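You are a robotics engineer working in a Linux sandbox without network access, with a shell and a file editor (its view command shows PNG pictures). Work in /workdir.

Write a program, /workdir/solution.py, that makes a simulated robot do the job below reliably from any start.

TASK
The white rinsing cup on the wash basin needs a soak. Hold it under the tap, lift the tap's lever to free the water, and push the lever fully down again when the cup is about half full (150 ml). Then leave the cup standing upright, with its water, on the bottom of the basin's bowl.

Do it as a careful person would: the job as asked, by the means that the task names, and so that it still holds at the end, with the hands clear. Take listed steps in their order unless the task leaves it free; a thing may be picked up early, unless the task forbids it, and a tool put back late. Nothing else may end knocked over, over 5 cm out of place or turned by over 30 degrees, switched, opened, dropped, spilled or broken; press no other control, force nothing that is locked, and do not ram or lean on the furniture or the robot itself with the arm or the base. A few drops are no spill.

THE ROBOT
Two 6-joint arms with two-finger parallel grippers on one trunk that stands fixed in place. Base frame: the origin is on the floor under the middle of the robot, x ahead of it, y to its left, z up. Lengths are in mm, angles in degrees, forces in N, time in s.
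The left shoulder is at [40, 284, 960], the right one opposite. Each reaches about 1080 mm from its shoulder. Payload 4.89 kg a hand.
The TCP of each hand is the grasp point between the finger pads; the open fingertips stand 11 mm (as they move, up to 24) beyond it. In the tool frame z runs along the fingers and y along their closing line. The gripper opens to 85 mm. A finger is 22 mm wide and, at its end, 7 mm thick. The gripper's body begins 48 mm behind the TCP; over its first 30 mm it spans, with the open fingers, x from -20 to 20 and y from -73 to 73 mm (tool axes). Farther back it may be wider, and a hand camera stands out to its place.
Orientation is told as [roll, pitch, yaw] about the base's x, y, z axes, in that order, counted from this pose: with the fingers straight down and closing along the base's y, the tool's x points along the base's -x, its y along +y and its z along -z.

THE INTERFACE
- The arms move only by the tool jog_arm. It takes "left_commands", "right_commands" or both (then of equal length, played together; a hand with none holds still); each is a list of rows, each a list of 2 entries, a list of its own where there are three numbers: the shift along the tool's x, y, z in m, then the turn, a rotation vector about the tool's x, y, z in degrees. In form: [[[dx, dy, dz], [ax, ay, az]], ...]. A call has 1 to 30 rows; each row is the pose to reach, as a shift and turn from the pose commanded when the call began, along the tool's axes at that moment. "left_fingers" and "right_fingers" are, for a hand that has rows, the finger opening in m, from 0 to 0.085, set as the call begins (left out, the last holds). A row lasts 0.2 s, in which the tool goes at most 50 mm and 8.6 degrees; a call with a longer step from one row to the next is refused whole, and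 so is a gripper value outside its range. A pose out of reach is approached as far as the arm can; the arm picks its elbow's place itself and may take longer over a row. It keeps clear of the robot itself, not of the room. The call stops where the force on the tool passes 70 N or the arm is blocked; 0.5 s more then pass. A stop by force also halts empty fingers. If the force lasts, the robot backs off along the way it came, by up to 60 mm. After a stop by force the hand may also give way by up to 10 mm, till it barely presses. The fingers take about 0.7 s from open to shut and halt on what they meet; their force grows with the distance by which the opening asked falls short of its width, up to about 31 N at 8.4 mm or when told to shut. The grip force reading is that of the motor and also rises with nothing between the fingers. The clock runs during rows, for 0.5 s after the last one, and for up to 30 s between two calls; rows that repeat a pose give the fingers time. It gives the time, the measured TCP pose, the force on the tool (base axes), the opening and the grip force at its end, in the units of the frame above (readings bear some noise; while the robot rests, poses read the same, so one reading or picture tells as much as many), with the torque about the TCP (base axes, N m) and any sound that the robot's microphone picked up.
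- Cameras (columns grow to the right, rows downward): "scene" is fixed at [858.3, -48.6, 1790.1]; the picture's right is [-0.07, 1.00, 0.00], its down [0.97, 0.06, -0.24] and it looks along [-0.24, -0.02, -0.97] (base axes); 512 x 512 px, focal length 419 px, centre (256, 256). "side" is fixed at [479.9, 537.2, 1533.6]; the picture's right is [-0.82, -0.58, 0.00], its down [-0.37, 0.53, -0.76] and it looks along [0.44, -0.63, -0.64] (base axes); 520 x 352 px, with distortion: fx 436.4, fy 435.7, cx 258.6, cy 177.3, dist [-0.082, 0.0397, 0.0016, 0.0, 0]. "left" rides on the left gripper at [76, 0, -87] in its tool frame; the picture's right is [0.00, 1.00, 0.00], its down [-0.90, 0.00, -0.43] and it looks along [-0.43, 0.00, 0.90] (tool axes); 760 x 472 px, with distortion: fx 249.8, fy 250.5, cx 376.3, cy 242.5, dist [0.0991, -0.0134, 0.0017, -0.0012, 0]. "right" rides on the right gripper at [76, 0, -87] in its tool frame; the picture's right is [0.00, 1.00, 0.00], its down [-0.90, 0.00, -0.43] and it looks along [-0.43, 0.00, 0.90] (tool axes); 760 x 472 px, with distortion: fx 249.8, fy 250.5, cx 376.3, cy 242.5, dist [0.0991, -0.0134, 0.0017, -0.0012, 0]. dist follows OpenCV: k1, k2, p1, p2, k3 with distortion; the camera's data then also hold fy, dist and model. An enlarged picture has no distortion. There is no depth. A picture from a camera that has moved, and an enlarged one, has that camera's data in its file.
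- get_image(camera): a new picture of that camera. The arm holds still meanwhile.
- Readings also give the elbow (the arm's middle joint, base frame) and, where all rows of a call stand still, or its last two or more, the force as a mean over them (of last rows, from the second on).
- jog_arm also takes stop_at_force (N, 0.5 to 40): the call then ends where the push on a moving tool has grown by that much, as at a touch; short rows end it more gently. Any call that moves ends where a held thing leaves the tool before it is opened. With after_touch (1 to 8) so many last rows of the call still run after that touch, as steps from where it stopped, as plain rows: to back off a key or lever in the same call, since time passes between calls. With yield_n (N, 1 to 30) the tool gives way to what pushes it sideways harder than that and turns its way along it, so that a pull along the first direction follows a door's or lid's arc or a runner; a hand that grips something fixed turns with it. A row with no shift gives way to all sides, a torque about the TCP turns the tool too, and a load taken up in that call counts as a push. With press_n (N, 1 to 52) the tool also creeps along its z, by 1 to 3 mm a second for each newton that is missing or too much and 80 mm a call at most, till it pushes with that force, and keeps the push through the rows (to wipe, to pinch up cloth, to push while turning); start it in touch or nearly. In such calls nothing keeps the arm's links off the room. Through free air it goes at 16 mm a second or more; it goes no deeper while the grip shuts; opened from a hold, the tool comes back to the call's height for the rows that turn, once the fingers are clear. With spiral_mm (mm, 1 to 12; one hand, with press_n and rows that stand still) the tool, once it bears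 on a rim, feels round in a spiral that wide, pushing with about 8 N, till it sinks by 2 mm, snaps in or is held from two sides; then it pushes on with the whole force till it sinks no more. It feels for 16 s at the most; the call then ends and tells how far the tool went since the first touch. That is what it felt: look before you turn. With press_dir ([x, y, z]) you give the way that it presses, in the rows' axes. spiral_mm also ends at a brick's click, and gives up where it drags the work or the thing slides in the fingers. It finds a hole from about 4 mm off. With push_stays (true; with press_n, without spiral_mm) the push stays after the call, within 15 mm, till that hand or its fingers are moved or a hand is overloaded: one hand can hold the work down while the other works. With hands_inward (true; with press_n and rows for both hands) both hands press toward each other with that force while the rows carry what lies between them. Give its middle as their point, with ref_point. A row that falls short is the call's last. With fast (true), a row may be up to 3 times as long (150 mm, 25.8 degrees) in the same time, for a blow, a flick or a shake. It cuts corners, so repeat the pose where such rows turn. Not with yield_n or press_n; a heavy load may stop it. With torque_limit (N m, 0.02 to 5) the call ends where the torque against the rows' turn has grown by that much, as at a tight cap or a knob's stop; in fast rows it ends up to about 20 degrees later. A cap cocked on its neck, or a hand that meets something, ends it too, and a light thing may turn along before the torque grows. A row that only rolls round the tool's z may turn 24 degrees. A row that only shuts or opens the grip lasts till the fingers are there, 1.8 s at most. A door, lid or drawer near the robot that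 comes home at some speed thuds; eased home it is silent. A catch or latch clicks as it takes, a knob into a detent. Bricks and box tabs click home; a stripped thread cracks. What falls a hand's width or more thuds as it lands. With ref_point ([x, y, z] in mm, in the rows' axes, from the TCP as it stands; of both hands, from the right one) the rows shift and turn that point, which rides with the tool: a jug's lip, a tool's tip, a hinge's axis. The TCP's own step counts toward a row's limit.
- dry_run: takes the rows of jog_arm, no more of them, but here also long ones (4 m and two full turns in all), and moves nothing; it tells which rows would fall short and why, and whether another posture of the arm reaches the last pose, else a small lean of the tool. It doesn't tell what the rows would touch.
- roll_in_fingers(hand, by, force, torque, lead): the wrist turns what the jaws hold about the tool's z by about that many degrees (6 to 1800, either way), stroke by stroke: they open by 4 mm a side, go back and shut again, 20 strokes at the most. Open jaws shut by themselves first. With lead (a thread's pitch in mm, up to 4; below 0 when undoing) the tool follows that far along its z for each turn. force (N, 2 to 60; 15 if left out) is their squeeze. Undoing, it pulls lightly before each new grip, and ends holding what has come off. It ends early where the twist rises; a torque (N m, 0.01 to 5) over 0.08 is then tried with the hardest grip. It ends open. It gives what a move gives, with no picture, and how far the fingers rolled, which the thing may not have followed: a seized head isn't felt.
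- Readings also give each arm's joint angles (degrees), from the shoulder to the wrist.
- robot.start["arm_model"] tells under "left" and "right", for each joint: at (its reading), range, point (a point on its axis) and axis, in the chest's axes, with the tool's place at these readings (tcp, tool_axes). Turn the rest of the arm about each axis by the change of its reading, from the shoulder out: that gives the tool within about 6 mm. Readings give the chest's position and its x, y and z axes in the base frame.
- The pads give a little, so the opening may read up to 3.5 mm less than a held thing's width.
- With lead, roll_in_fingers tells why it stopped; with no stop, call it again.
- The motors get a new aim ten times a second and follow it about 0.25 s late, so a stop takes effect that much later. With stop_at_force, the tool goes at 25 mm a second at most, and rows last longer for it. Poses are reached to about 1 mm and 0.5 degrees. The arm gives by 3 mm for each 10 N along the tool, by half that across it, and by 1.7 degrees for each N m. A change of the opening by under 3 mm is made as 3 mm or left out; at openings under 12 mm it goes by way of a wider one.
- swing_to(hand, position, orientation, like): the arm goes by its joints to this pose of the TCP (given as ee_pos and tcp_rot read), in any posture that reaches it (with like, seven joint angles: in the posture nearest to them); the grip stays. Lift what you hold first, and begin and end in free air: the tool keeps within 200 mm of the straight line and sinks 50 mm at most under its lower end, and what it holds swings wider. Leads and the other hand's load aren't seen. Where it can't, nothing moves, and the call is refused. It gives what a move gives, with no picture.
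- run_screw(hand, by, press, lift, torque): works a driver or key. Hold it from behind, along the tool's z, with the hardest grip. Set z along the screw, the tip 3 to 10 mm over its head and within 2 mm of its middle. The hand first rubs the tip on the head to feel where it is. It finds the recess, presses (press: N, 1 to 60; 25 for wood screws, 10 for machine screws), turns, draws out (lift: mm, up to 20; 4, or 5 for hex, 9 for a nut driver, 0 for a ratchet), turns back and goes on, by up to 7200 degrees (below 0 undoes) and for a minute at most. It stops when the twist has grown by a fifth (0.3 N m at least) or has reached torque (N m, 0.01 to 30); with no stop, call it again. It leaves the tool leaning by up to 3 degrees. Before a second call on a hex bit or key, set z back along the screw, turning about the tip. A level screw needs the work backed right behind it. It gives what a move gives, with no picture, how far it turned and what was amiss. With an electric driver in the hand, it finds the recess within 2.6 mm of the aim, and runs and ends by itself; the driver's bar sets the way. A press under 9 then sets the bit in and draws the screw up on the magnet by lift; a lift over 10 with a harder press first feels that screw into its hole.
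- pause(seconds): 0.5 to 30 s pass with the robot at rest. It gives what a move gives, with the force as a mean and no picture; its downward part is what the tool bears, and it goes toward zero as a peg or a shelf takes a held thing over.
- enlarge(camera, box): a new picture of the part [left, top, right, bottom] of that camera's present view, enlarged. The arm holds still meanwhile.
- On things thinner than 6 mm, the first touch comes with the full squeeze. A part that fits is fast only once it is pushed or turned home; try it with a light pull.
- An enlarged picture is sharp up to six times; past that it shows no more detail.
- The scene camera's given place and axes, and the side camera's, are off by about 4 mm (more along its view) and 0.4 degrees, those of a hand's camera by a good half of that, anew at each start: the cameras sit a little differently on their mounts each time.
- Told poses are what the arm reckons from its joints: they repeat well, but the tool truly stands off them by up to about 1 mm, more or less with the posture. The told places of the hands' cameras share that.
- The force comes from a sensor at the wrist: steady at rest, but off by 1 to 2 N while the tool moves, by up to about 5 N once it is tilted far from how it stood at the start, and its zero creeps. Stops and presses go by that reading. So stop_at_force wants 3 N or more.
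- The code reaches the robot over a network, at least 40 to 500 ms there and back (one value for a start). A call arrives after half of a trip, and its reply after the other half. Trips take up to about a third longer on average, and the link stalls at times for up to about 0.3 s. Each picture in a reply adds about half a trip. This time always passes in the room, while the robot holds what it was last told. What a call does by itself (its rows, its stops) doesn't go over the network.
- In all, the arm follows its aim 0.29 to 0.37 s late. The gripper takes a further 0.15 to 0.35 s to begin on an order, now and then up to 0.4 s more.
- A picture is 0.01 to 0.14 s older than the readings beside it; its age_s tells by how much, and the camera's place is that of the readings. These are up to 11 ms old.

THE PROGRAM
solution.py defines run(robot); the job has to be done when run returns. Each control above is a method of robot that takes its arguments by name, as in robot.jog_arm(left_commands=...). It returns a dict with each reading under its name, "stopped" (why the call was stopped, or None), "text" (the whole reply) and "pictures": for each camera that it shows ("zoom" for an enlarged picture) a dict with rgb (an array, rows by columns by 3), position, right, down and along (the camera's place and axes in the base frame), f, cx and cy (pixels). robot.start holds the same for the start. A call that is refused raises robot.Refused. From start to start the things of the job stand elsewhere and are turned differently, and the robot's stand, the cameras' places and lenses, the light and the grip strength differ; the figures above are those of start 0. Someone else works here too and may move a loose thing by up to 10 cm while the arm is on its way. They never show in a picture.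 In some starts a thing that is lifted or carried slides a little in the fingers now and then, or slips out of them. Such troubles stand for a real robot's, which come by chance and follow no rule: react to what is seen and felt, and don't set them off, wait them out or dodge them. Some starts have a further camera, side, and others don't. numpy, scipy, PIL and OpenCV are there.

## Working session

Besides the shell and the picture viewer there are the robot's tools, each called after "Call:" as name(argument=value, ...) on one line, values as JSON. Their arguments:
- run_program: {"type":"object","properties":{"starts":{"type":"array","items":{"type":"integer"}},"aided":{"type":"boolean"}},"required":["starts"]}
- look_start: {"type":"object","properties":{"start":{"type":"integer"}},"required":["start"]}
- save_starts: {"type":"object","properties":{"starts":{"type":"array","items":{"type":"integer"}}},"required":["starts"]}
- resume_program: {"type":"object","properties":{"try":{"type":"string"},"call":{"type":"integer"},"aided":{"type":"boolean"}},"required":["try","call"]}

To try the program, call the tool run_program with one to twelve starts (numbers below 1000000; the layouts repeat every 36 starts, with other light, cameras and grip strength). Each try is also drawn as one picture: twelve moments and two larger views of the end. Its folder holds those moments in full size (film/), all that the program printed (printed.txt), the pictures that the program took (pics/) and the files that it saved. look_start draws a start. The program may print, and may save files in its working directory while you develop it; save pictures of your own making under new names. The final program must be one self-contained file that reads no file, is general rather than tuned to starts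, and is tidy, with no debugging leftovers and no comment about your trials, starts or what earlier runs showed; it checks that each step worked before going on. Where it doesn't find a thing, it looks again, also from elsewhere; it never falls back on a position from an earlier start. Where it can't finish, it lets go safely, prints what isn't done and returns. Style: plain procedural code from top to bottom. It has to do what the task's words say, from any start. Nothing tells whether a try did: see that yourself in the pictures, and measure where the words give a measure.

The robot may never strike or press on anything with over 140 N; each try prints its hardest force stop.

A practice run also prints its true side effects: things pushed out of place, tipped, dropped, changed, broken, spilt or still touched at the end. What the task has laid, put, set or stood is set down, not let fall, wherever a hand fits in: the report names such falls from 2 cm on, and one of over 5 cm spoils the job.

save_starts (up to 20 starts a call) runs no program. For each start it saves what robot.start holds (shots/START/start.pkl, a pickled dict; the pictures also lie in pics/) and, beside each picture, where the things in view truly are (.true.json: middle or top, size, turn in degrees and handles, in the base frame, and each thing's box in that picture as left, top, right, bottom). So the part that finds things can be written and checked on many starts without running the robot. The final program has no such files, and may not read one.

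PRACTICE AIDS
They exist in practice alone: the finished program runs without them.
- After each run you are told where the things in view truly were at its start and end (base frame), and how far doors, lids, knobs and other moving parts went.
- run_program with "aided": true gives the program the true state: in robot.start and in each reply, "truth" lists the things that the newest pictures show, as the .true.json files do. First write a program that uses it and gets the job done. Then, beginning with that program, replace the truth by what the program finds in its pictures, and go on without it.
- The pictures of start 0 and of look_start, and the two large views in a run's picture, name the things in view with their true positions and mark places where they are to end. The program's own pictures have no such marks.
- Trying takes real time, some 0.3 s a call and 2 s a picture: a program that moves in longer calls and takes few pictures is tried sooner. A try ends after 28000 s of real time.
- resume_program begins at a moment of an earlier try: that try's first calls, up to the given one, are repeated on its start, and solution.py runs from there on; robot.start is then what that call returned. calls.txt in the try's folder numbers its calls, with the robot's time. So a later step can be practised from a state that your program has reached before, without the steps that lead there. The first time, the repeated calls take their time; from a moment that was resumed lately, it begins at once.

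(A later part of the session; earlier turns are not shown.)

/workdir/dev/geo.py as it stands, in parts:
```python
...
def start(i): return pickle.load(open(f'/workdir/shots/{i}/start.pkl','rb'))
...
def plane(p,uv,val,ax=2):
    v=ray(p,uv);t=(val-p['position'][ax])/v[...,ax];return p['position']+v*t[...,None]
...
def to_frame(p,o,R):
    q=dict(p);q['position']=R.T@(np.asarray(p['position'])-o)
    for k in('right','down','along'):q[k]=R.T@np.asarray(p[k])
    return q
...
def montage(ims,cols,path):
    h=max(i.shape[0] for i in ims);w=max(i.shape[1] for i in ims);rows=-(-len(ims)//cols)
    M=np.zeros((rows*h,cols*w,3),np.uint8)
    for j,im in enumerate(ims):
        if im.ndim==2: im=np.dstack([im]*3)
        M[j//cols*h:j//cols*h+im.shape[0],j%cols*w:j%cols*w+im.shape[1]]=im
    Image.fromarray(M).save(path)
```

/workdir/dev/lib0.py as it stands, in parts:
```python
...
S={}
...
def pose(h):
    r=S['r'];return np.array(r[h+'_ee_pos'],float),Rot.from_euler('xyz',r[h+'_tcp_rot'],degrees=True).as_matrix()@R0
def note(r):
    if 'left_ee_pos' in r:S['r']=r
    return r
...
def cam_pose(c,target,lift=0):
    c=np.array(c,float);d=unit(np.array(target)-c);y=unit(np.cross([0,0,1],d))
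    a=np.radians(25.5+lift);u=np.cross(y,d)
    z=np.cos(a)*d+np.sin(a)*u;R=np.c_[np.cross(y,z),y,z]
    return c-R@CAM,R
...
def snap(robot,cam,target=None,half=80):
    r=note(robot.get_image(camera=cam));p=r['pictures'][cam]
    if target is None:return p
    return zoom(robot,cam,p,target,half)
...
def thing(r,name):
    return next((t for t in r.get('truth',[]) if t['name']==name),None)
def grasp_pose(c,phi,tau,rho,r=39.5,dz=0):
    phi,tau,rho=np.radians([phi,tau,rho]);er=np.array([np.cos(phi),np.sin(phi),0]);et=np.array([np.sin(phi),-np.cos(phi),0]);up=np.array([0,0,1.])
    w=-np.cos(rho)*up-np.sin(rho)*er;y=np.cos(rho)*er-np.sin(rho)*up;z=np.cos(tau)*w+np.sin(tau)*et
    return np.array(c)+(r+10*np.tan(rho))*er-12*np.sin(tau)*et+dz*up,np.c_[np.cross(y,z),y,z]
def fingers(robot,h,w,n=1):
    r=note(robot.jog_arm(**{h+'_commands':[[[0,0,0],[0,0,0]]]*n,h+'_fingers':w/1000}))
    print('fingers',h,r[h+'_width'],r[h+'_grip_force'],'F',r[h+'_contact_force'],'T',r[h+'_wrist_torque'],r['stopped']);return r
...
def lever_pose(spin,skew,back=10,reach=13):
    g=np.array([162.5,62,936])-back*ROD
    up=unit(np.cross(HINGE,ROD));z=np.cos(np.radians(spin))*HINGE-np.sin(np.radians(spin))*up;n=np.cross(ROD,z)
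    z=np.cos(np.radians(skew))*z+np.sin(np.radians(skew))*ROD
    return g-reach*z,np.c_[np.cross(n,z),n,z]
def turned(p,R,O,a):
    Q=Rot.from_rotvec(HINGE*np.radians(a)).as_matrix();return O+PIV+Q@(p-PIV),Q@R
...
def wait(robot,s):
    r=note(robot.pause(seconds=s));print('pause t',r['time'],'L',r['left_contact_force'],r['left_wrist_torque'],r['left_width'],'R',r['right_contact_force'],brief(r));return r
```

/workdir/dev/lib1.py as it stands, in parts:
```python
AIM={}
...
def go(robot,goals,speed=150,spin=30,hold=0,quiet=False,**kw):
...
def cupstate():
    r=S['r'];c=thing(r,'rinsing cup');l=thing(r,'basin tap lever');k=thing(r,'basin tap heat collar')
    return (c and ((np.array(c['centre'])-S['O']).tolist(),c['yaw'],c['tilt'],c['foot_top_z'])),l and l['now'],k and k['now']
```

View /workdir/v/a.png

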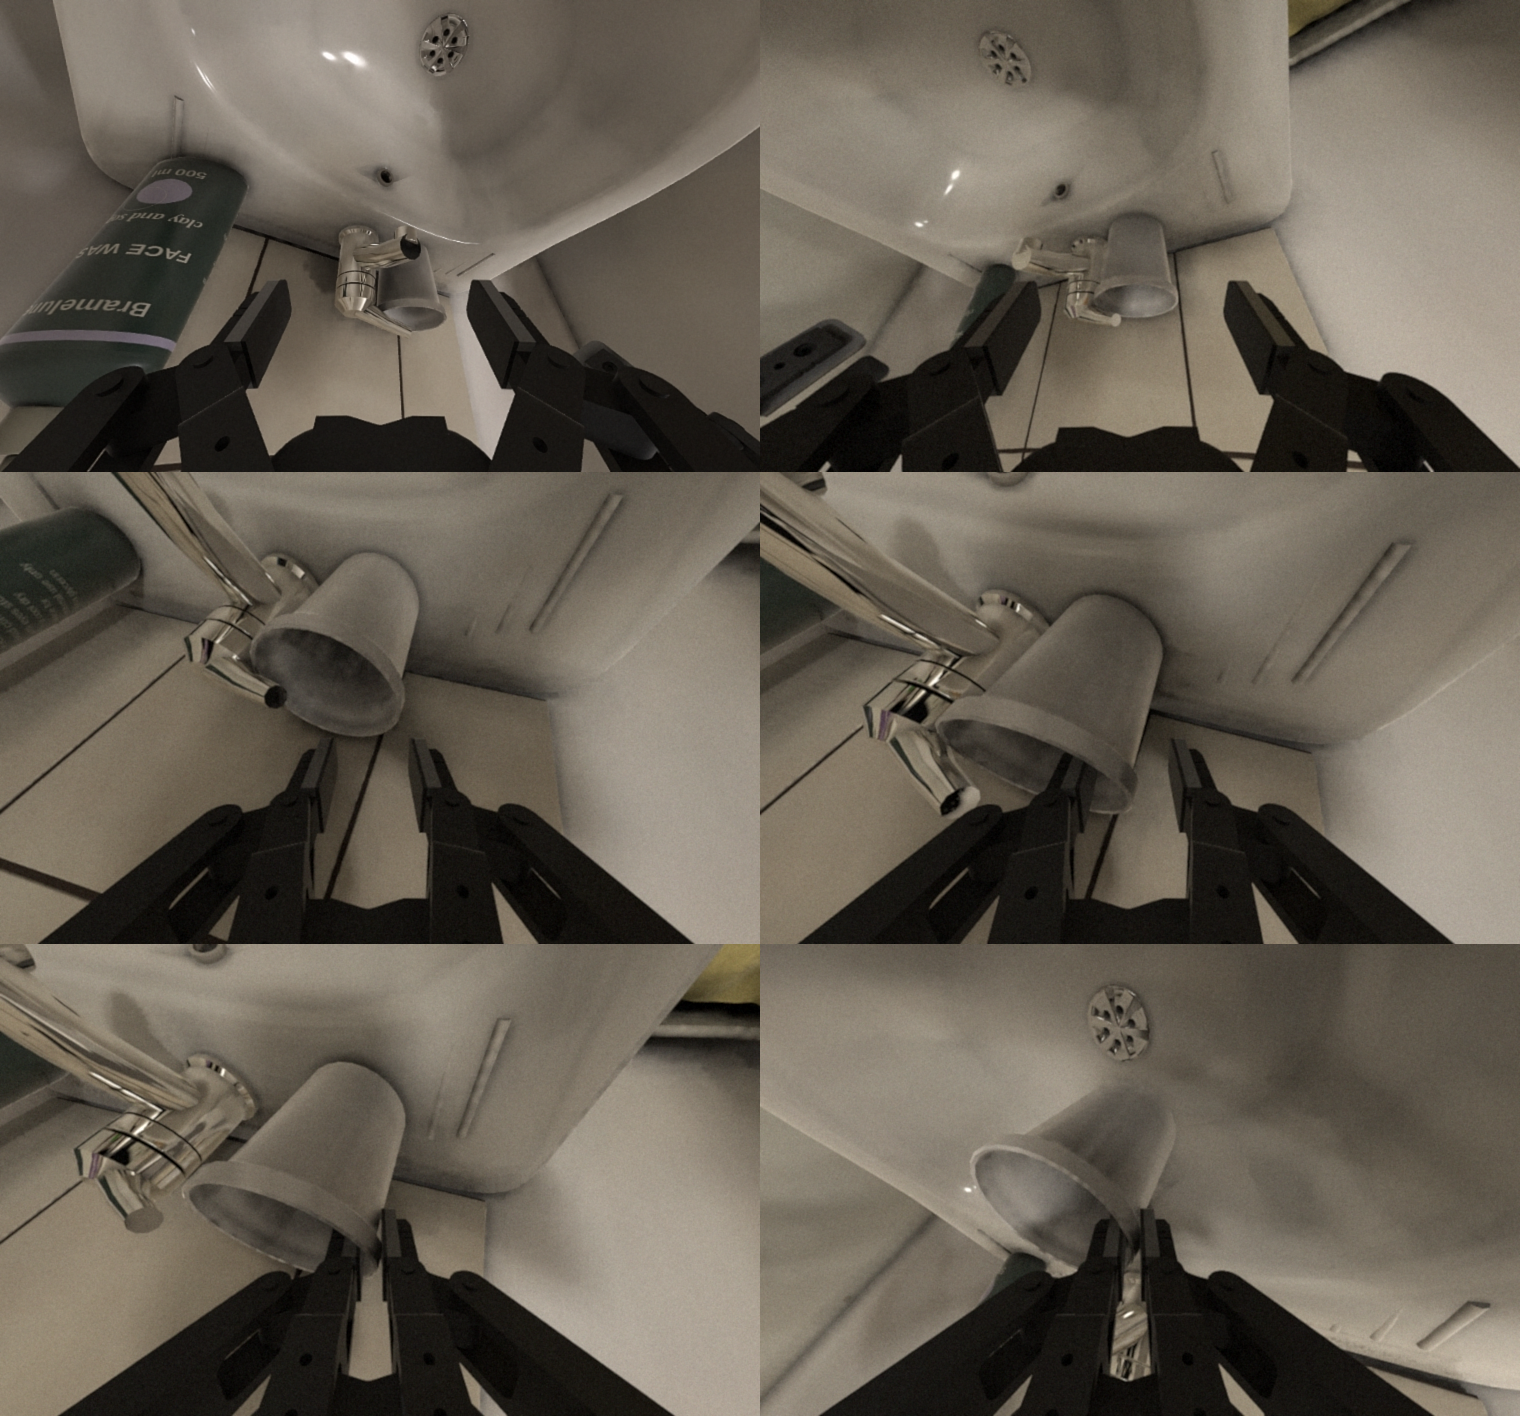

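View /workdir/v/b.png

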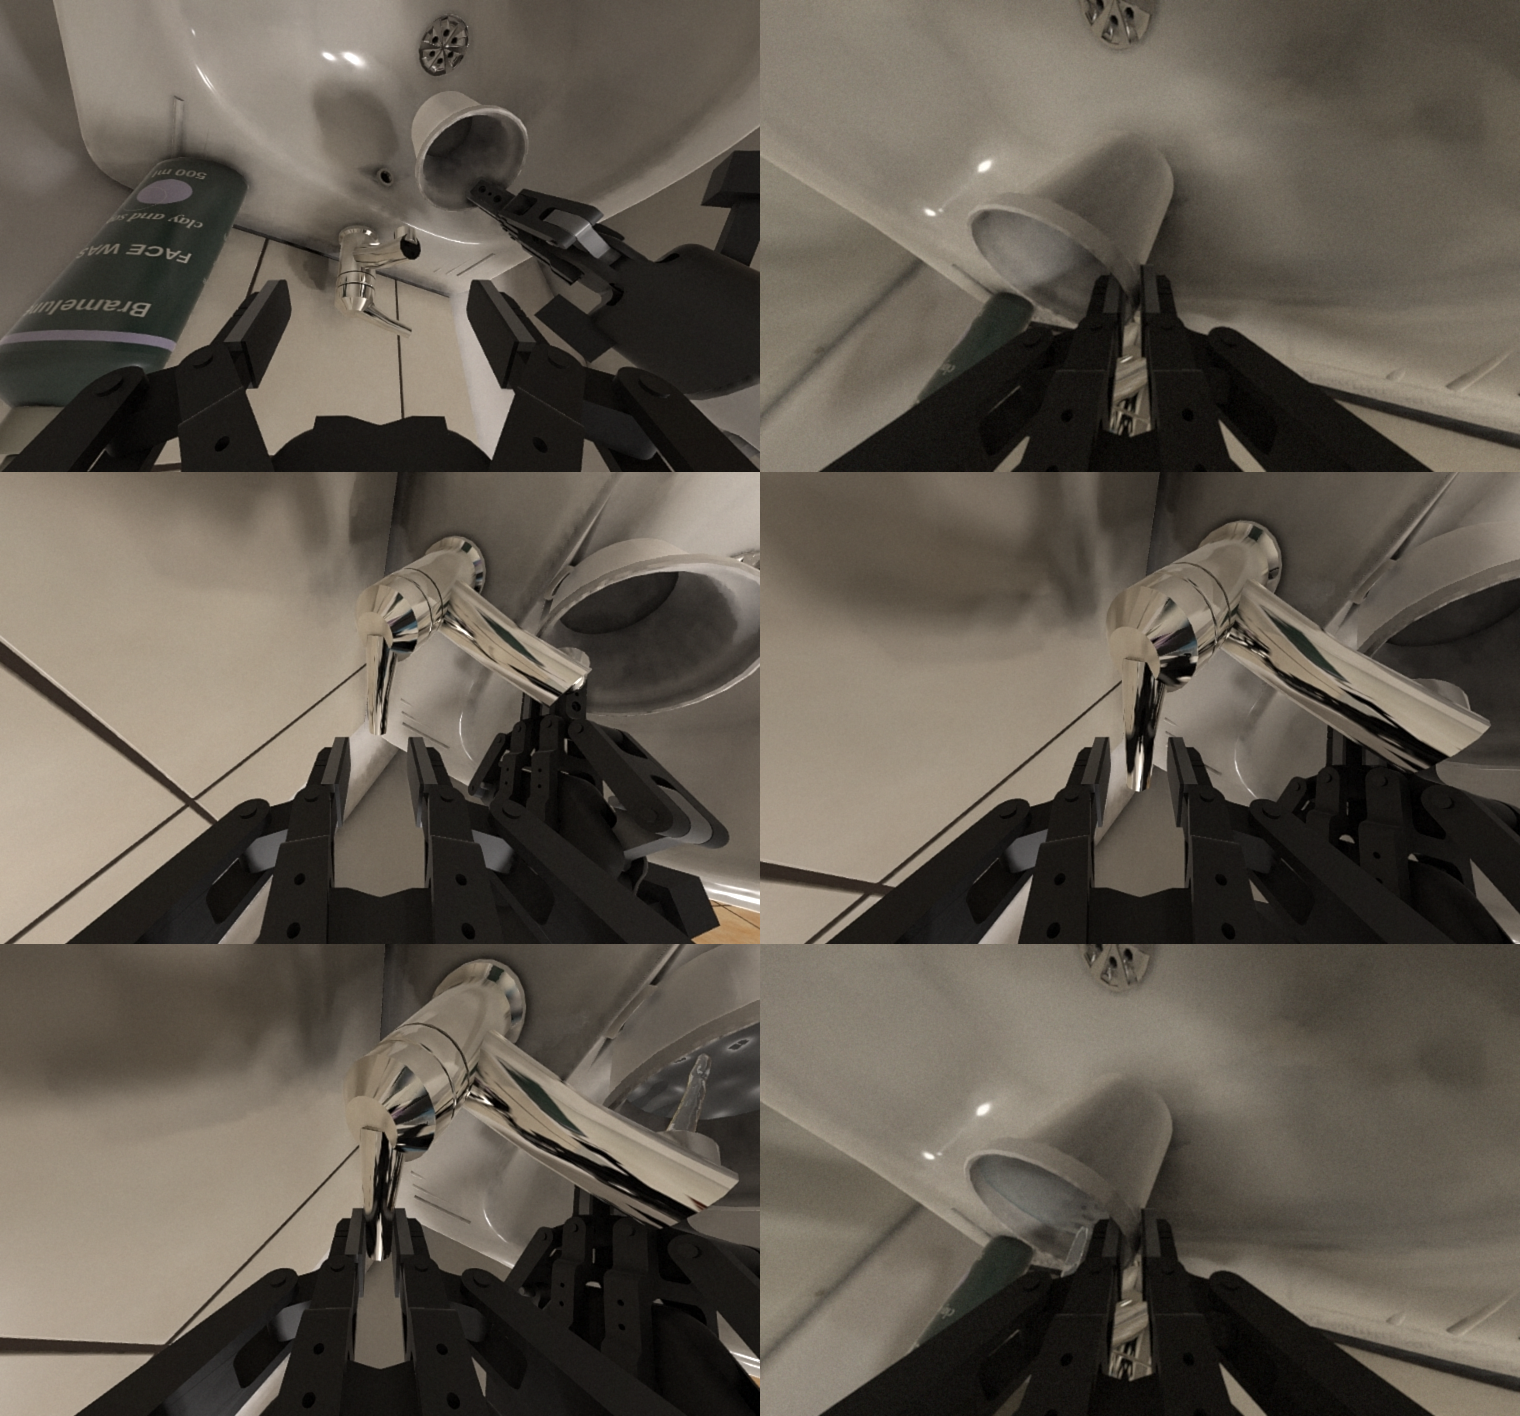

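```bash
cd /workdir/dev && python -c "
from geo import *
ims=[]
acc=[]
for i in range(38):
    for h in('left','right'):
        acc.append(start(i)['pictures'][h]['rgb'].astype(np.float32))
A=np.array(acc);m=A.mean(0)
def g(im): return (255*(np.clip(im/255,0,1))**.5).astype(np.uint8)
top=cv2.resize(g(m[260:472,150:610]),None,fx=3,fy=3,interpolation=cv2.INTER_CUBIC)
one=cv2.resize(g(A[4][260:472,150:610]),None,fx=3,fy=3,interpolation=cv2.INTER_CUBIC)
montage([top,one],1,'../v/a.png')
"
```

```text
(no output)
```

View /workdir/v/a.png

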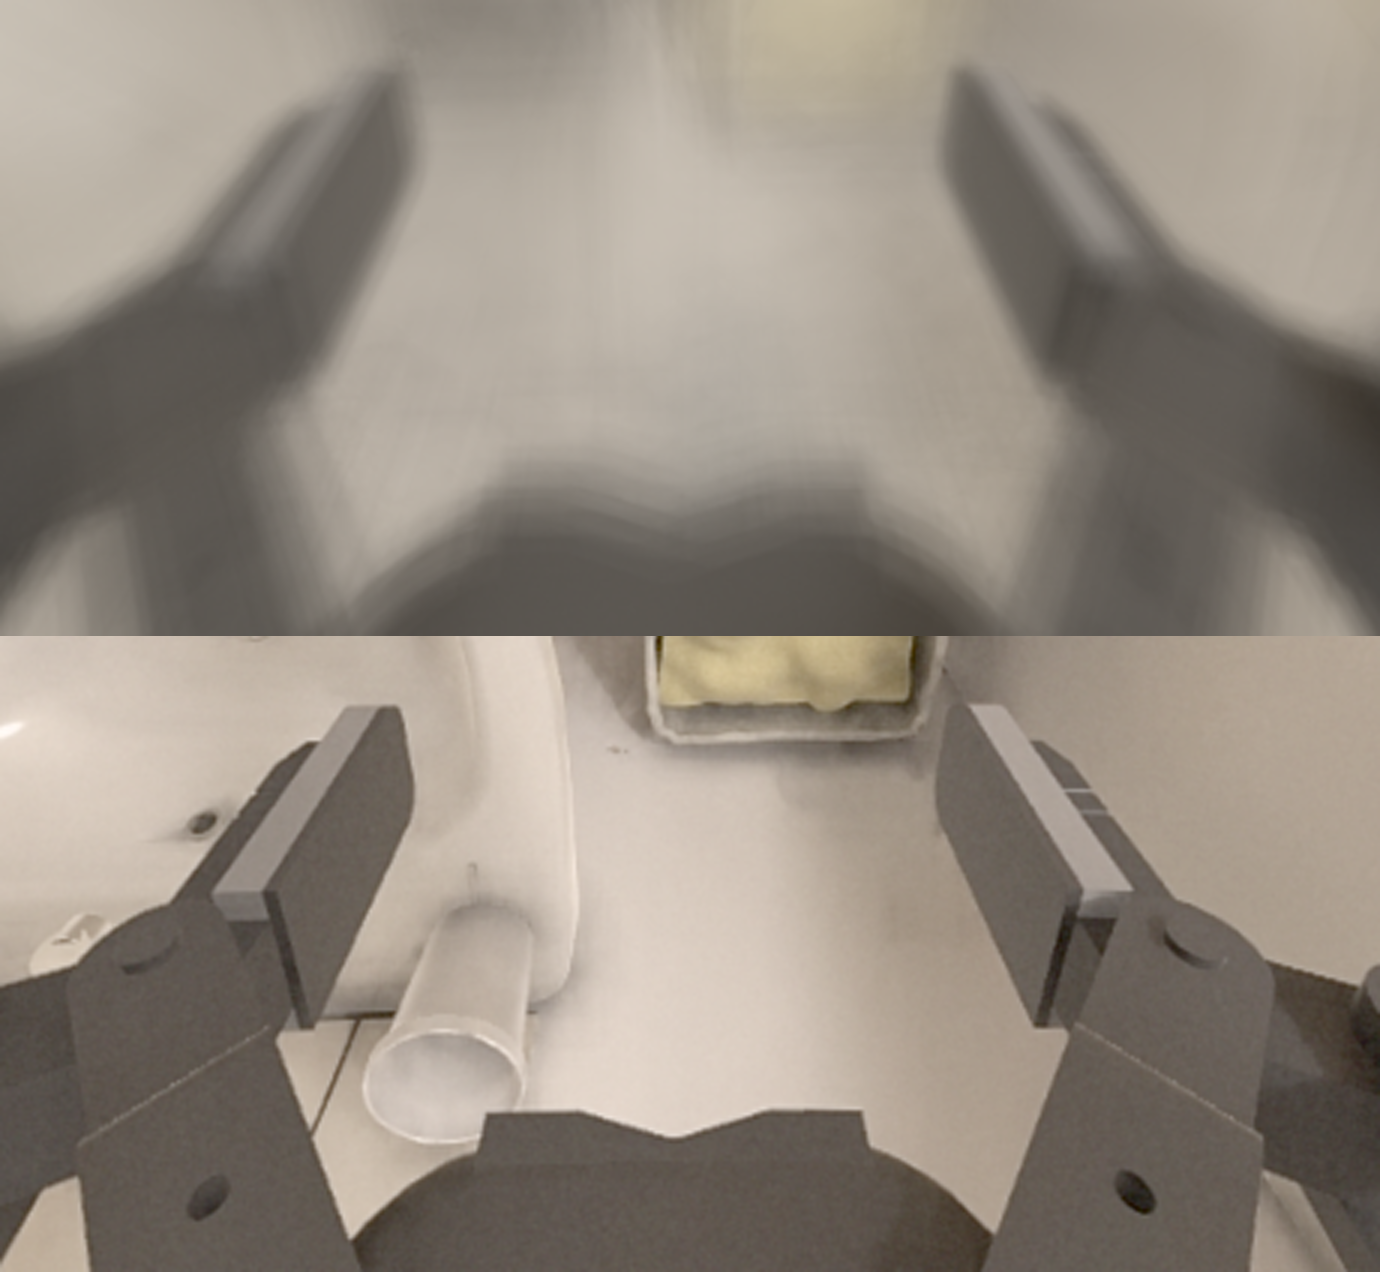

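```bash
cd /workdir/dev && python -c "
from geo import *
from scipy.spatial.transform import Rotation as Rot
def toolR(s,h): return Rot.from_euler('xyz',s[h+'_tcp_rot'],degrees=True).as_matrix()@np.diag([-1,1,-1.])
np.set_printoptions(precision=2)
L=pickle.load(open('../runs/011_start3/log.pkl','rb'))
print({k:v for k,v in L[0][1].items() if k!='rgb'})
for t,p,r in L[:12]+L[-6:-1]:
    h=min(('left','right'),key=lambda h:np.linalg.norm(p['position']-np.array(r[h+'_ee_pos'])))
    R=toolR(r,h);print(t,h,R.T@(p['position']-np.array(r[h+'_ee_pos'])),100*R.T@p['along'],100*R.T@p['right'])
s=start(2);p=to_frame(s['pictures']['left'],np.array(s['left_ee_pos']),toolR(s,'left'))
def px(a): return [150+(a[0]+.5)/3-.5,260+(a[1]-636+.5)/3-.5]
for a in[(398,707),(378,707),(414,790),(413,808),(313,1027),(267,893)]:print(a,plane(p,px(a),-42.6,1))
for a in[(955,707),(971,707),(936,790),(937,808),(1036,1026),(1080,893)]:print(a,plane(p,px(a),42.6,1))
for a in[(347,707),(214,893),(1001,707),(1131,890)]:print(a,plane(p,px(a),11,0))
for a in[(487,1112),(582,1112),(676,1138),(768,1111),(861,1111)]:print(a,plane(p,px(a),30,0),plane(p,px(a),-57,2))
for a in[(277,1042),(354,1241),(1068,1040),(992,1238)]:print(a,plane(p,px(a),19.5,0))
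"
```

```text
{'position': array([ 754.9, -267.2, 1019.8]), 'right': array([-0.55,  0.83, -0.  ]), 'down': array([0.49, 0.33, 0.8 ]), 'along': array([ 0.67,  0.44, -0.6 ]), 'f': 249.8, 'cx': 376.3, 'cy': 242.5, 'fy': 250.5, 'dist': array([ 0.1 , -0.01,  0.  , -0.  ,  0.  ]), 'model': 'radial', 'age_s': 0.042}
survey right [ 76.41   0.1  -87.29] [-43.01  -0.12  90.28] [  0.28 100.     0.28]
survey left [ 75.68  -0.19 -86.89] [-43.36  -0.03  90.11] [  0.24 100.01   0.15]
hover left [ 75.77  -0.17 -86.52] [-43.16  -0.16  90.21] [  0.25 100.01   0.3 ]
astride left [ 75.38  -0.03 -86.4 ] [-43.21  -0.03  90.18] [  0.18 100.01   0.12]
held left [ 75.75   0.31 -86.81] [-43.19  -0.23  90.19] [  0.1  100.01   0.31]
held left [ 75.55   0.03 -86.64] [-43.3   -0.01  90.15] [ 0.18 99.99  0.09]
heldR right [ 76.62  -0.28 -86.95] [-43.01   0.01  90.28] [  0.28 100.     0.12]
held left [ 75.49   0.41 -86.59] [-43.19  -0.21  90.19] [  0.09 100.01   0.28]
prelever right [ 76.4    1.15 -87.1 ] [-42.87  -0.09  90.34] [  0.14 100.     0.16]
lever right [ 76.22   0.8  -87.24] [-42.86   0.05  90.35] [  0.31 100.     0.1 ]
fill right [ 75.96   0.6  -86.87] [-42.85   0.05  90.36] [  0.27 100.     0.08]
fill right [ 76.28   0.73 -87.15] [-42.76   0.16  90.4 ] [  0.28 100.    -0.04]
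prelever right [ 76.41   0.73 -86.8 ] [-42.91   0.18  90.33] [  0.33 100.    -0.05]
top right [ 76.3   -0.01 -86.6 ] [-42.83  -0.23  90.37] [  0.13 100.     0.3 ]
held left [ 75.47   0.43 -86.26] [-43.24  -0.04  90.17] [ 0.16 99.99  0.13]
end left [ 75.25   0.25 -86.54] [-43.1    0.09  90.23] [  0.08 100.01  -0.06]
end right [ 76.54   0.26 -86.28] [-42.85  -0.28  90.35] [ -0.02 100.     0.3 ]
(398, 707) [  8.96 -42.6    9.7 ]
(378, 707) [ 13.27 -42.6    3.51]
(414, 790) [ -7.25 -42.6   10.09]
(413, 808) [ -9.61 -42.6    8.64]
(313, 1027) [-10.61 -42.6  -25.89]
(267, 893) [ 11.82 -42.6  -27.31]
(955, 707) [ 8.18 42.6  10.8 ]
(971, 707) [11.84 42.6   5.56]
(936, 790) [-9.34 42.6  12.49]
(937, 808) [-11.74  42.6   10.98]
(1036, 1026) [-11.7   42.6  -25.07]
(1080, 893) [ 10.85  42.6  -26.47]
(347, 707) [ 11.   -48.62   6.9 ]
(214, 893) [ 11.   -48.57 -26.3 ]
(1001, 707) [11.   47.48  6.87]
(1131, 890) [ 11.    47.96 -25.98]
(487, 1112) [ 30.   -10.46 -59.68] [ 25.49 -11.54 -57.  ]
(582, 1112) [ 30.    -5.14 -59.78] [ 25.3   -5.71 -57.  ]
(676, 1138) [ 30.     0.15 -61.08] [ 22.75   0.11 -57.  ]
(768, 1111) [ 30.     5.32 -59.74] [ 25.38   5.82 -57.  ]
(861, 1111) [ 30.    10.55 -59.65] [ 25.54  11.54 -57.  ]
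(277, 1042) [ 19.5  -29.71 -48.16]
(354, 1241) [ 19.5  -19.14 -60.12]
(1068, 1040) [ 19.5   29.42 -48.07]
(992, 1238) [ 19.5   19.14 -60.01]
```

```bash
cd /workdir && cat > dev/e7.py <<'EOF'
LOG=[]
def keep(tag,cam,robot):
    p=snap(robot,cam);p['cam']=cam;LOG.append((tag,p,S['r']));return p
def gp(c,phi): return grasp_pose(c,phi,30,17,dz=-5)
class Lost(Exception):pass
def carry(robot,goal,**kw):
    r=go(robot,{'left':goal},**kw)
    if r['stopped'] or r['left_width']<3:
        print('TEXT',r['text'][:600])
        if r['left_width']<3 or 'left' in r['stopped'] and 'force' not in r['stopped']:raise Lost
def run(robot):
    try:job(robot)
    except Lost:
        print('LOST',cupstate());wait(robot,2);print(cupstate());keep('lost','left',robot);keep('lost','right',robot)
    pickle.dump([(t,p,{k:v for k,v in r.items() if k not in('pictures','text')}) for t,p,r in LOG],open('log.pkl','wb'))
def job(robot):
    note(robot.start);O=S['O']=np.array(thing(robot.start,'wash basin')['top'])*[1,1,0]
    home={h:pose(h) for h in('left','right')}
    for h in home:
        p=dict(robot.start['pictures'][h],cam=h);LOG.append(('start',p,robot.start))
    def cupc(): return np.array(thing(S['r'],'rinsing cup')['centre'])+[0,0,48]
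    sr=cam_pose(O+[-50,-110,1020],O+[110,10,840],0)
    go(robot,{'right':sr,'left':cam_pose(O+[-50,190,1020],O+[130,90,840],0)},speed=240,spin=42)
    keep('survey','right',robot);keep('survey','left',robot)
    p,R=gp(cupc(),90)
    go(robot,{'left':(p+[0,0,50],R)},left_fingers=.036,spin=42,speed=200)
    for i in range(4):
        keep('hover','left',robot);c=cupc();p,R=gp(c,90)
        if np.linalg.norm(p+[0,0,50]-AIM['left'][0])>3:
            go(robot,{'left':(p+[0,0,50],R)});continue
        go(robot,{'left':(p,R)},stop_at_force=4)
        keep('astride','left',robot)
        if np.linalg.norm(cupc()-c)<4:break
        go(robot,{'left':(p+[0,0,50],R)})
    fingers(robot,'left',0,3)
    b=c-O;y=max(b[1],118)
    carry(robot,gp(O+[b[0]-3,y,917],90),speed=50)
    carry(robot,gp(O+[b[0]-10,y,930],90),speed=50)
    keep('held','left',robot)
    carry(robot,gp(O+[40,100,928],80),speed=100)
    carry(robot,gp(O+[20,20,858],68),speed=100)
    keep('held','left',robot);keep('heldR','right',robot)
    lp,lR=lever_pose(54,2)
    carry(robot,gp(O+[66,3,858],68),speed=60)
    keep('held','left',robot);keep('heldR','right',robot)
    go(robot,{'right':(O+lp-50*lR[:,2],lR)},speed=200,spin=42,right_fingers=.03)
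    keep('prelever','right',robot);wait(robot,3)
    go(robot,{'right':(O+lp,lR)},speed=80,hold=1)
    keep('lever','right',robot)
    fingers(robot,'right',8,3)
    keep('fill','right',robot)
    a=[5.5,6,6.5,7][int(abs(O[1]*7+c[0]+c[1]))%4];print('OPEN',a)
    go(robot,{'right':turned(lp,lR,O,a)})
    t0=S['r']['time']
    while S['r']['time']-t0<{5.5:18,6:14,6.5:11,7:9}[a]:
        keep('fill','right',robot);r=wait(robot,.9)
    keep('stream','left',robot)
    go(robot,{'right':turned(lp,lR,O,-6)},spin=42)
    keep('shut','right',robot);wait(robot,1)
    go(robot,{'right':turned(lp,lR,O,-1.5)});keep('shut','right',robot)
    fingers(robot,'right',30,3)
    go(robot,{'right':(O+lp-50*lR[:,2],lR)},speed=80);wait(robot,3)
    keep('held','left',robot);keep('postlever','right',robot)
    go(robot,{'right':sr},right_fingers=.085,speed=200,spin=42)
    carry(robot,gp(O+[15,0,855],68),speed=60)
    keep('held','left',robot);keep('heldR','right',robot)
    carry(robot,gp(O+[0,0,800],60),speed=60)
    keep('held','left',robot);keep('heldR','right',robot)
    go(robot,{'left':gp(O+[0,0,755],60)},speed=20,stop_at_force=3)
    p,R=AIM['left'];go(robot,{'left':(p-[0,0,1.5],R)})
    fingers(robot,'left',36,4);keep('stands','left',robot)
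    go(robot,{'left':(p+[0,0,50],R)},speed=80)
    keep('above','left',robot);keep('end','right',robot)
    go(robot,{'left':cam_pose(O+[-50,190,1020],O+[50,40,760],0)},speed=200,spin=42)
    keep('end','left',robot)
EOF
cat dev/lib0.py dev/lib1.py dev/e7.py > solution.py
```

```text
(no output)
```

Call:
run_program(starts=[0,1,2,4,5,6,7,8,9,10,12,34], aided=true)

```text
start 0: the program ran to its end; ended at 95 s after 61 calls; force stops 0; side effects: none; picture: runs/013_start0/film.png
truly, at the start (base frame, mm): rinsing cup middle [986.0, 34.0, 868.0], turned 20.0 degrees; wash basin top [805.0, -47.0, 677.0], turned -90.0 degrees; foot spray can cap middle [483.0, -327.0, 745.0], turned -70.0 degrees; hair oil spray spray button middle [437.0, -299.0, 759.0], slid to -0.0 (shut 0.0, open 5.0); face wash bottle pump middle [980.0, -217.0, 1048.0], slid to -0.0 (shut 0.0, open 14.0)
truly, at the end (base frame, mm): rinsing cup middle [805.0, -47.0, 724.0], turned -13.0 degrees; wash basin top [805.0, -47.0, 677.0], turned -90.0 degrees; basin tap lever middle [984.0, -34.0, 914.0], turned to -0.0 degrees (shut 0.0, open 26.0); basin tap heat collar middle [988.0, -43.0, 889.0], turned to -2.4 degrees (shut -45.0, open 45.0); face wash bottle middle [986.0, -214.0, 920.0], turned -58.0 degrees; face wash bottle pump middle [980.0, -217.0, 1048.0], slid to -0.0 (shut 0.0, open 14.0)
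truly, parts that move: hair oil spray spray button slides from 0 (shut) to 5 (open) mm: -0 at the start, -0 to -0 on the way, -0 at the end; face wash bottle pump slides from 0 (shut) to 14 (open) mm: -0 at the start, -0 to -0 on the way, -0 at the end; basin tap lever turns from 0 (shut) to 26 (open) degrees: -0 at the start, -0 to 6.1 on the way, -0 at the end; basin tap heat collar turns from -45 (shut) to 45 (open) degrees: 0 at the start, -2.4 to 0 on the way, -2.4 at the end
: [872.0, -43.0, 811.0], 'yaw': -2.0, 'tilt': 2, 'foot_top_z': [761.0, 860.0]}, 6.0, -1.3)
pause t 50.6 L [-0.6, 0.4, -2.4] [0.0, -0.13, 0.0] 9.3 R [-1.1, 0.8, -2.4] ({'centre': [872.0, -43.0, 811.0], 'yaw': -2.0, 'tilt': 2, 'foot_top_z': [761.0, 860.0]}, 6.0, -1.3)
pause t 52.9 L [-0.2, 0.5, -2.7] [0.01, -0.08, -0.01] 9.3 R [-0.9, 1.1, -2.8] ({'centre': [872.0, -43.0, 810.0], 'yaw': -2.0, 'tilt': 2, 'foot_top_z': [761.0, 860.0]}, 6.1, -1.3)
t 55.1 right at [157.7  49.  942.9] err [-0.52 -1.95  4.67] 0.84 F [-1.6, -5.4, 4.5] w 14.4 (([67.0, 5.0, 810.0], -2.0, 2, [761.0, 860.0]), -0.0, -1.7)
pause t 57.5 L [-0.1, 0.5, -2.7] [0.03, -0.06, -0.03] 9.3 R [-2.0, -5.1, 4.7] ({'centre': [872.0, -42.0, 811.0], 'yaw': -2.0, 'tilt': 2, 'foot_top_z': [761.0, 860.0]}, -0.0, -1.7)
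t 58.9 right at [157.7  48.5 942.7] err [-1.44  0.16  0.46] 0.74 F [-4.1, 0.0, -0.1] w 13.2 (([67.0, 4.0, 810.0], -2.0, 2, [761.0, 860.0]), 0.0, -2.2)
fingers right 29.7 0.0 F [1.2, 0.0, 0.4] T [-0.01, 0.17, 0.07] None
t 63.8 right at [136.2  26.4 982.1] err [ 0.51 -0.05 -0.11] 0.45 F [1.2, 0.0, 0.2] w 29.7 (([68.0, 4.0, 810.0], -2.0, 2, [761.0, 860.0]), -0.0, -2.4)
pause t 67.7 L [-0.2, 0.4, -2.9] [0.03, -0.08, -0.03] 9.3 R [1.2, 0.0, 0.4] ({'centre': [873.0, -43.0, 810.0], 'yaw': -2.0, 'tilt': 2, 'foot_top_z': [761.0, 860.0]}, -0.0, -2.4)
t 72.6 right at [ 32.5 -47.9 968.4] err [-0.32 -0.01 -0.33] 0.17 F [0.8, 0.1, 0.2] w 85.2 (([68.0, 4.0, 810.0], -2.0, 2, [761.0, 860.0]), -0.0, -2.4)
t 75.0 left at [ 25.6  42.  849.8] err [ 0.22  0.29 -0.2 ] 0.40 F [0.3, 0.4, -2.6] w 9.3 (([16.0, 2.0, 807.0], -2.0, 2, [758.0, 857.0]), -0.0, -2.4)
t 78.6 left at [ 16.8  39.6 795. ] err [ 0.72 -0.26  0.  ] 0.26 F [0.0, 0.6, -2.1] w 9.3 (([2.0, 1.0, 752.0], -10.0, 2, [703.0, 802.0]), -0.0, -2.4)
STOPPED stopped in row 12 (left hand): the force on the tool changed
t 83.0 left at [ 16.5  39.8 767.5] err [ 0.42 -0.06 17.5 ] 0.23 F [-0.4, 0.4, -1.8] w 9.3 (([1.0, 1.0, 725.0], -10.0, 2, [675.0, 774.0]), -0.0, -2.4)
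t 84.4 left at [ 16.6  40.1 767.5] err [0.1 0.3 1.5] 0.27 F [-0.9, 0.8, 1.4] w 9.3 (([2.0, 1.0, 725.0], -10.0, 2, [675.0, 775.0]), -0.0, -2.4)
fingers left 35.7 0.0 F [-0.1, 0.2, -0.4] T [-0.02, -0.02, 0.02] None
t 90.2 left at [ 16.7  40.2 817.5] err [0.2 0.4 0. ] 0.27 F [-0.4, 0.0, -0.8] w 35.7 (([0.0, 0.0, 724.0], -13.0, 1, [675.0, 773.0]), -0.0, -2.4)
t 93.8 left at [ -0.6 117.2 946. ] err [ 0.04  1.23 -0.33] 0.38 F [0.2, 0.1, -0.1] w 35.7 (([0.0, 0.0, 724.0], -13.0, 1, [675.0, 773.0]), -0.0, -2.4)

start 1: the program ran to its end; ended at 79 s after 65 calls; force stops 0; side effects: none; picture: runs/013_start1/film.png
truly, at the start (base frame, mm): rinsing cup middle [993.0, 129.0, 868.0], turned -101.0 degrees; wash basin top [805.0, 3.0, 677.0], turned -90.0 degrees; foot spray can cap middle [483.0, -277.0, 745.0], turned -70.0 degrees; hair oil spray spray button middle [437.0, -249.0, 759.0], slid to -0.0 (shut 0.0, open 5.0); body spray can cap middle [410.0, -284.0, 713.0], turned 105.0 degrees; face mist bottle spray button middle [545.0, -412.0, 724.0], slid to -0.0 (shut 0.0, open 5.0); talc spray can cap middle [461.0, -359.0, 696.0], turned -90.0 degrees; toothbrush middle [545.0, -302.0, 664.0], turned 165.0 degrees; toothbrush middle [514.0, -314.0, 664.0], turned -123.0 degrees; toothbrush middle [565.0, -326.0, 664.0], turned 94.0 degrees; face wash bottle pump middle [980.0, -167.0, 1048.0], slid to -0.0 (shut 0.0, open 14.0); sheen spray can cap middle [300.0, -279.0, 735.0], turned 155.0 degrees; toothbrush middle [516.0, -346.0, 664.0], turned -50.0 degrees; toothbrush middle [548.0, -354.0, 664.0], turned 22.0 degrees; foot spray can middle [483.0, -277.0, 649.0], turned -70.0 degrees; setting spray can cap middle [456.0, -470.0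, 719.0], turned -130.0 degrees
truly, at the end (base frame, mm): rinsing cup middle [807.0, 3.0, 724.0], turned -131.0 degrees; wash basin top [805.0, 3.0, 677.0], turned -90.0 degrees; basin tap lever middle [984.0, 16.0, 914.0], turned to -0.0 degrees (shut 0.0, open 26.0); basin tap heat collar middle [988.0, 7.0, 889.0], turned to -2.7 degrees (shut -45.0, open 45.0); face wash bottle middle [986.0, -164.0, 920.0], turned -58.0 degrees; face wash bottle pump middle [980.0, -167.0, 1048.0], slid to -0.0 (shut 0.0, open 14.0)
truly, parts that move: hair oil spray spray button slides from 0 (shut) to 5 (open) mm: -0 at the start, -0 to -0 on the way, -0 at the end; face mist bottle spray button slides from 0 (shut) to 5 (open) mm: -0 at the start, -0 to -0 on the way, -0 at the end; face wash bottle pump slides from 0 (shut) to 14 (open) mm: -0 at the start, -0 to -0 on the way, -0 at the end; basin tap lever turns from 0 (shut) to 26 (open) degrees: -0 at the start, -0 to 5.7 on the way, -0 at the end; basin tap heat collar turns from -45 (shut) to 45 (open) degrees: 0 at the start, -2.7 to 0 on the way, -2.7 at the end
], 'yaw': -122.0, 'tilt': 5, 'foot_top_z': [758.0, 861.0]}, 5.7, -1.0)
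pause t 43.8 L [1.4, -0.2, -0.7] [0.14, 0.27, -0.08] 8.4 R [-5.9, 2.6, -1.9] ({'centre': [874.0, 7.0, 809.0], 'yaw': -122.0, 'tilt': 5, 'foot_top_z': [758.0, 861.0]}, 5.6, -1.0)
pause t 45.6 L [1.4, -0.4, -0.8] [0.17, 0.26, -0.07] 8.4 R [-5.4, 2.7, -2.3] ({'centre': [874.0, 7.0, 809.0], 'yaw': -122.0, 'tilt': 5, 'foot_top_z': [758.0, 861.0]}, 5.6, -0.9)
t 48.0 right at [157.2  49.  943.8] err [-1.02 -1.95  5.57] 0.89 F [-6.5, -3.5, 5.4] w 14.0 (([69.0, 4.0, 809.0], -122.0, 5, [758.0, 861.0]), -0.0, -2.3)
pause t 49.7 L [1.4, -0.2, -1.3] [0.13, 0.25, -0.08] 8.4 R [-6.7, -3.3, 5.5] ({'centre': [874.0, 7.0, 809.0], 'yaw': -122.0, 'tilt': 5, 'foot_top_z': [758.0, 861.0]}, -0.0, -2.3)
t 50.9 right at [157.4  48.6 943.5] err [-1.74  0.26  1.26] 0.55 F [-5.3, 1.0, -0.1] w 13.2 (([69.0, 4.0, 809.0], -122.0, 5, [758.0, 861.0]), -0.0, -2.7)
fingers right 29.6 0.1 F [-0.4, 0.7, -1.4] T [0.02, -0.15, -0.08] None
t 55.0 right at [135.8  26.5 982.3] err [0.11 0.05 0.09] 0.42 F [-0.1, 1.1, -1.9] w 29.6 (([69.0, 4.0, 809.0], -122.0, 5, [757.0, 861.0]), -0.0, -2.7)
pause t 58.6 L [1.6, -0.4, -1.4] [0.14, 0.27, -0.08] 8.4 R [-0.3, 1.1, -1.9] ({'centre': [874.0, 7.0, 809.0], 'yaw': -122.0, 'tilt': 5, 'foot_top_z': [757.0, 861.0]}, -0.0, -2.7)
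t 62.4 right at [ 33.2 -47.9 968.8] err [ 0.38 -0.01  0.07] 0.21 F [-0.1, 0.9, -0.8] w 85.2 (([69.0, 4.0, 809.0], -122.0, 5, [757.0, 861.0]), -0.0, -2.7)
t 64.5 left at [ 25.2  41.3 849.8] err [-0.18 -0.41 -0.2 ] 0.41 F [1.9, -0.5, -0.9] w 8.4 (([18.0, 0.0, 806.0], -122.0, 5, [755.0, 858.0]), -0.0, -2.7)
t 67.0 left at [ 16.1  40.2 795.7] err [0.02 0.34 0.7 ] 0.21 F [1.5, -0.2, -0.9] w 8.4 (([4.0, 0.0, 752.0], -130.0, 5, [700.0, 804.0]), -0.0, -2.7)
STOPPED stopped in row 12 (left hand): the force on the tool changed
t 70.4 left at [ 15.5  39.8 767.7] err [-0.58 -0.06 17.7 ] 0.21 F [1.3, -0.5, 0.9] w 8.4 (([3.0, 0.0, 725.0], -130.0, 5, [673.0, 777.0]), -0.0, -2.7)
t 71.5 left at [ 15.4  40.  767.6] err [-0.1  0.2  1.4] 0.14 F [1.0, -0.4, 3.2] w 8.4 (([3.0, 0.0, 725.0], -130.0, 5, [672.0, 777.0]), -0.0, -2.7)
fingers left 36.0 0.0 F [1.7, -0.4, 1.0] T [0.1, 0.29, -0.1] None
t 76.3 left at [ 15.5  39.4 817.8] err [ 0.  -0.4  0.1] 0.14 F [1.5, -0.3, 0.2] w 36.0 (([2.0, 0.0, 724.0], -131.0, 5, [671.0, 776.0]), -0.0, -2.7)
t 79.0 left at [ -0.8 116.3 946.6] err [-0.16  0.33  0.27] 0.26 F [0.7, -0.7, 0.2] w 36.0 (([2.0, 0.0, 724.0], -131.0, 5, [671.0, 776.0]), -0.0, -2.7)

start 2: the program ran to its end; ended at 84 s after 71 calls; force stops 0; side effects: none; picture: runs/013_start2/film.png
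truly, at the start (base frame, mm): rinsing cup middle [979.0, 147.0, 867.0], turned 30.0 degrees; wash basin top [805.0, -47.0, 677.0], turned -90.0 degrees; foot spray can cap middle [483.0, -327.0, 745.0], turned -70.0 degrees; face wash bottle pump middle [980.0, -217.0, 1048.0], slid to -0.0 (shut 0.0, open 14.0); hair oil spray spray button middle [437.0, -299.0, 759.0], slid to -0.0 (shut 0.0, open 5.0); face mist bottle spray button middle [545.0, -462.0, 724.0], slid to -0.0 (shut 0.0, open 5.0); face wash bottle middle [986.0, -214.0, 920.0], turned -58.0 degrees; toothbrush middle [565.0, -376.0, 664.0], turned 94.0 degrees; toothbrush middle [545.0, -352.0, 664.0], turned 165.0 degrees; talc spray can cap middle [461.0, -409.0, 696.0], turned -90.0 degrees; body spray can cap middle [410.0, -334.0, 713.0], turned 105.0 degrees; toothbrush middle [548.0, -404.0, 664.0], turned 22.0 degrees; toothbrush middle [514.0, -364.0, 664.0], turned -123.0 degrees; toothbrush middle [516.0, -396.0, 664.0], turned -50.0 degrees; setting spray can cap middle [456.0, -520.0, 719.0], turned -130.0 degrees
truly, at the end (base frame, mm): rinsing cup middle [809.0, -46.0, 724.0], turned 2.0 degrees; wash basin top [805.0, -47.0, 677.0], turned -90.0 degrees; basin tap lever middle [984.0, -34.0, 914.0], turned to 0.0 degrees (shut 0.0, open 26.0); basin tap heat collar middle [988.0, -43.0, 889.0], turned to -2.4 degrees (shut -45.0, open 45.0); face wash bottle middle [986.0, -214.0, 920.0], turned -58.0 degrees; face wash bottle pump middle [980.0, -217.0, 1048.0], slid to -0.0 (shut 0.0, open 14.0)
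truly, parts that move: face wash bottle pump slides from 0 (shut) to 14 (open) mm: -0 at the start, -0 to -0 on the way, -0 at the end; hair oil spray spray button slides from 0 (shut) to 5 (open) mm: -0 at the start, -0 to -0 on the way, -0 at the end; face mist bottle spray button slides from 0 (shut) to 5 (open) mm: -0 at the start, -0 to -0 on the way, -0 at the end; basin tap lever turns from 0 (shut) to 26 (open) degrees: -0 at the start, -0 to 4.8 on the way, 0 at the end; basin tap heat collar turns from -45 (shut) to 45 (open) degrees: 0 at the start, -2.4 to 0 on the way, -2.4 at the end
tre': [876.0, -42.0, 807.0], 'yaw': 11.0, 'tilt': 5, 'foot_top_z': [755.0, 860.0]}, 4.8, -0.8)
pause t 48.2 L [-1.5, -0.1, -0.2] [0.23, -0.1, 0.06] 8.8 R [-5.8, -0.4, -7.1] ({'centre': [876.0, -42.0, 807.0], 'yaw': 11.0, 'tilt': 5, 'foot_top_z': [755.0, 860.0]}, 4.8, -0.8)
pause t 49.9 L [-1.4, 0.1, -0.5] [0.21, -0.09, 0.05] 8.8 R [-4.6, 0.5, -7.3] ({'centre': [876.0, -42.0, 807.0], 'yaw': 11.0, 'tilt': 5, 'foot_top_z': [754.0, 860.0]}, 4.8, -0.8)
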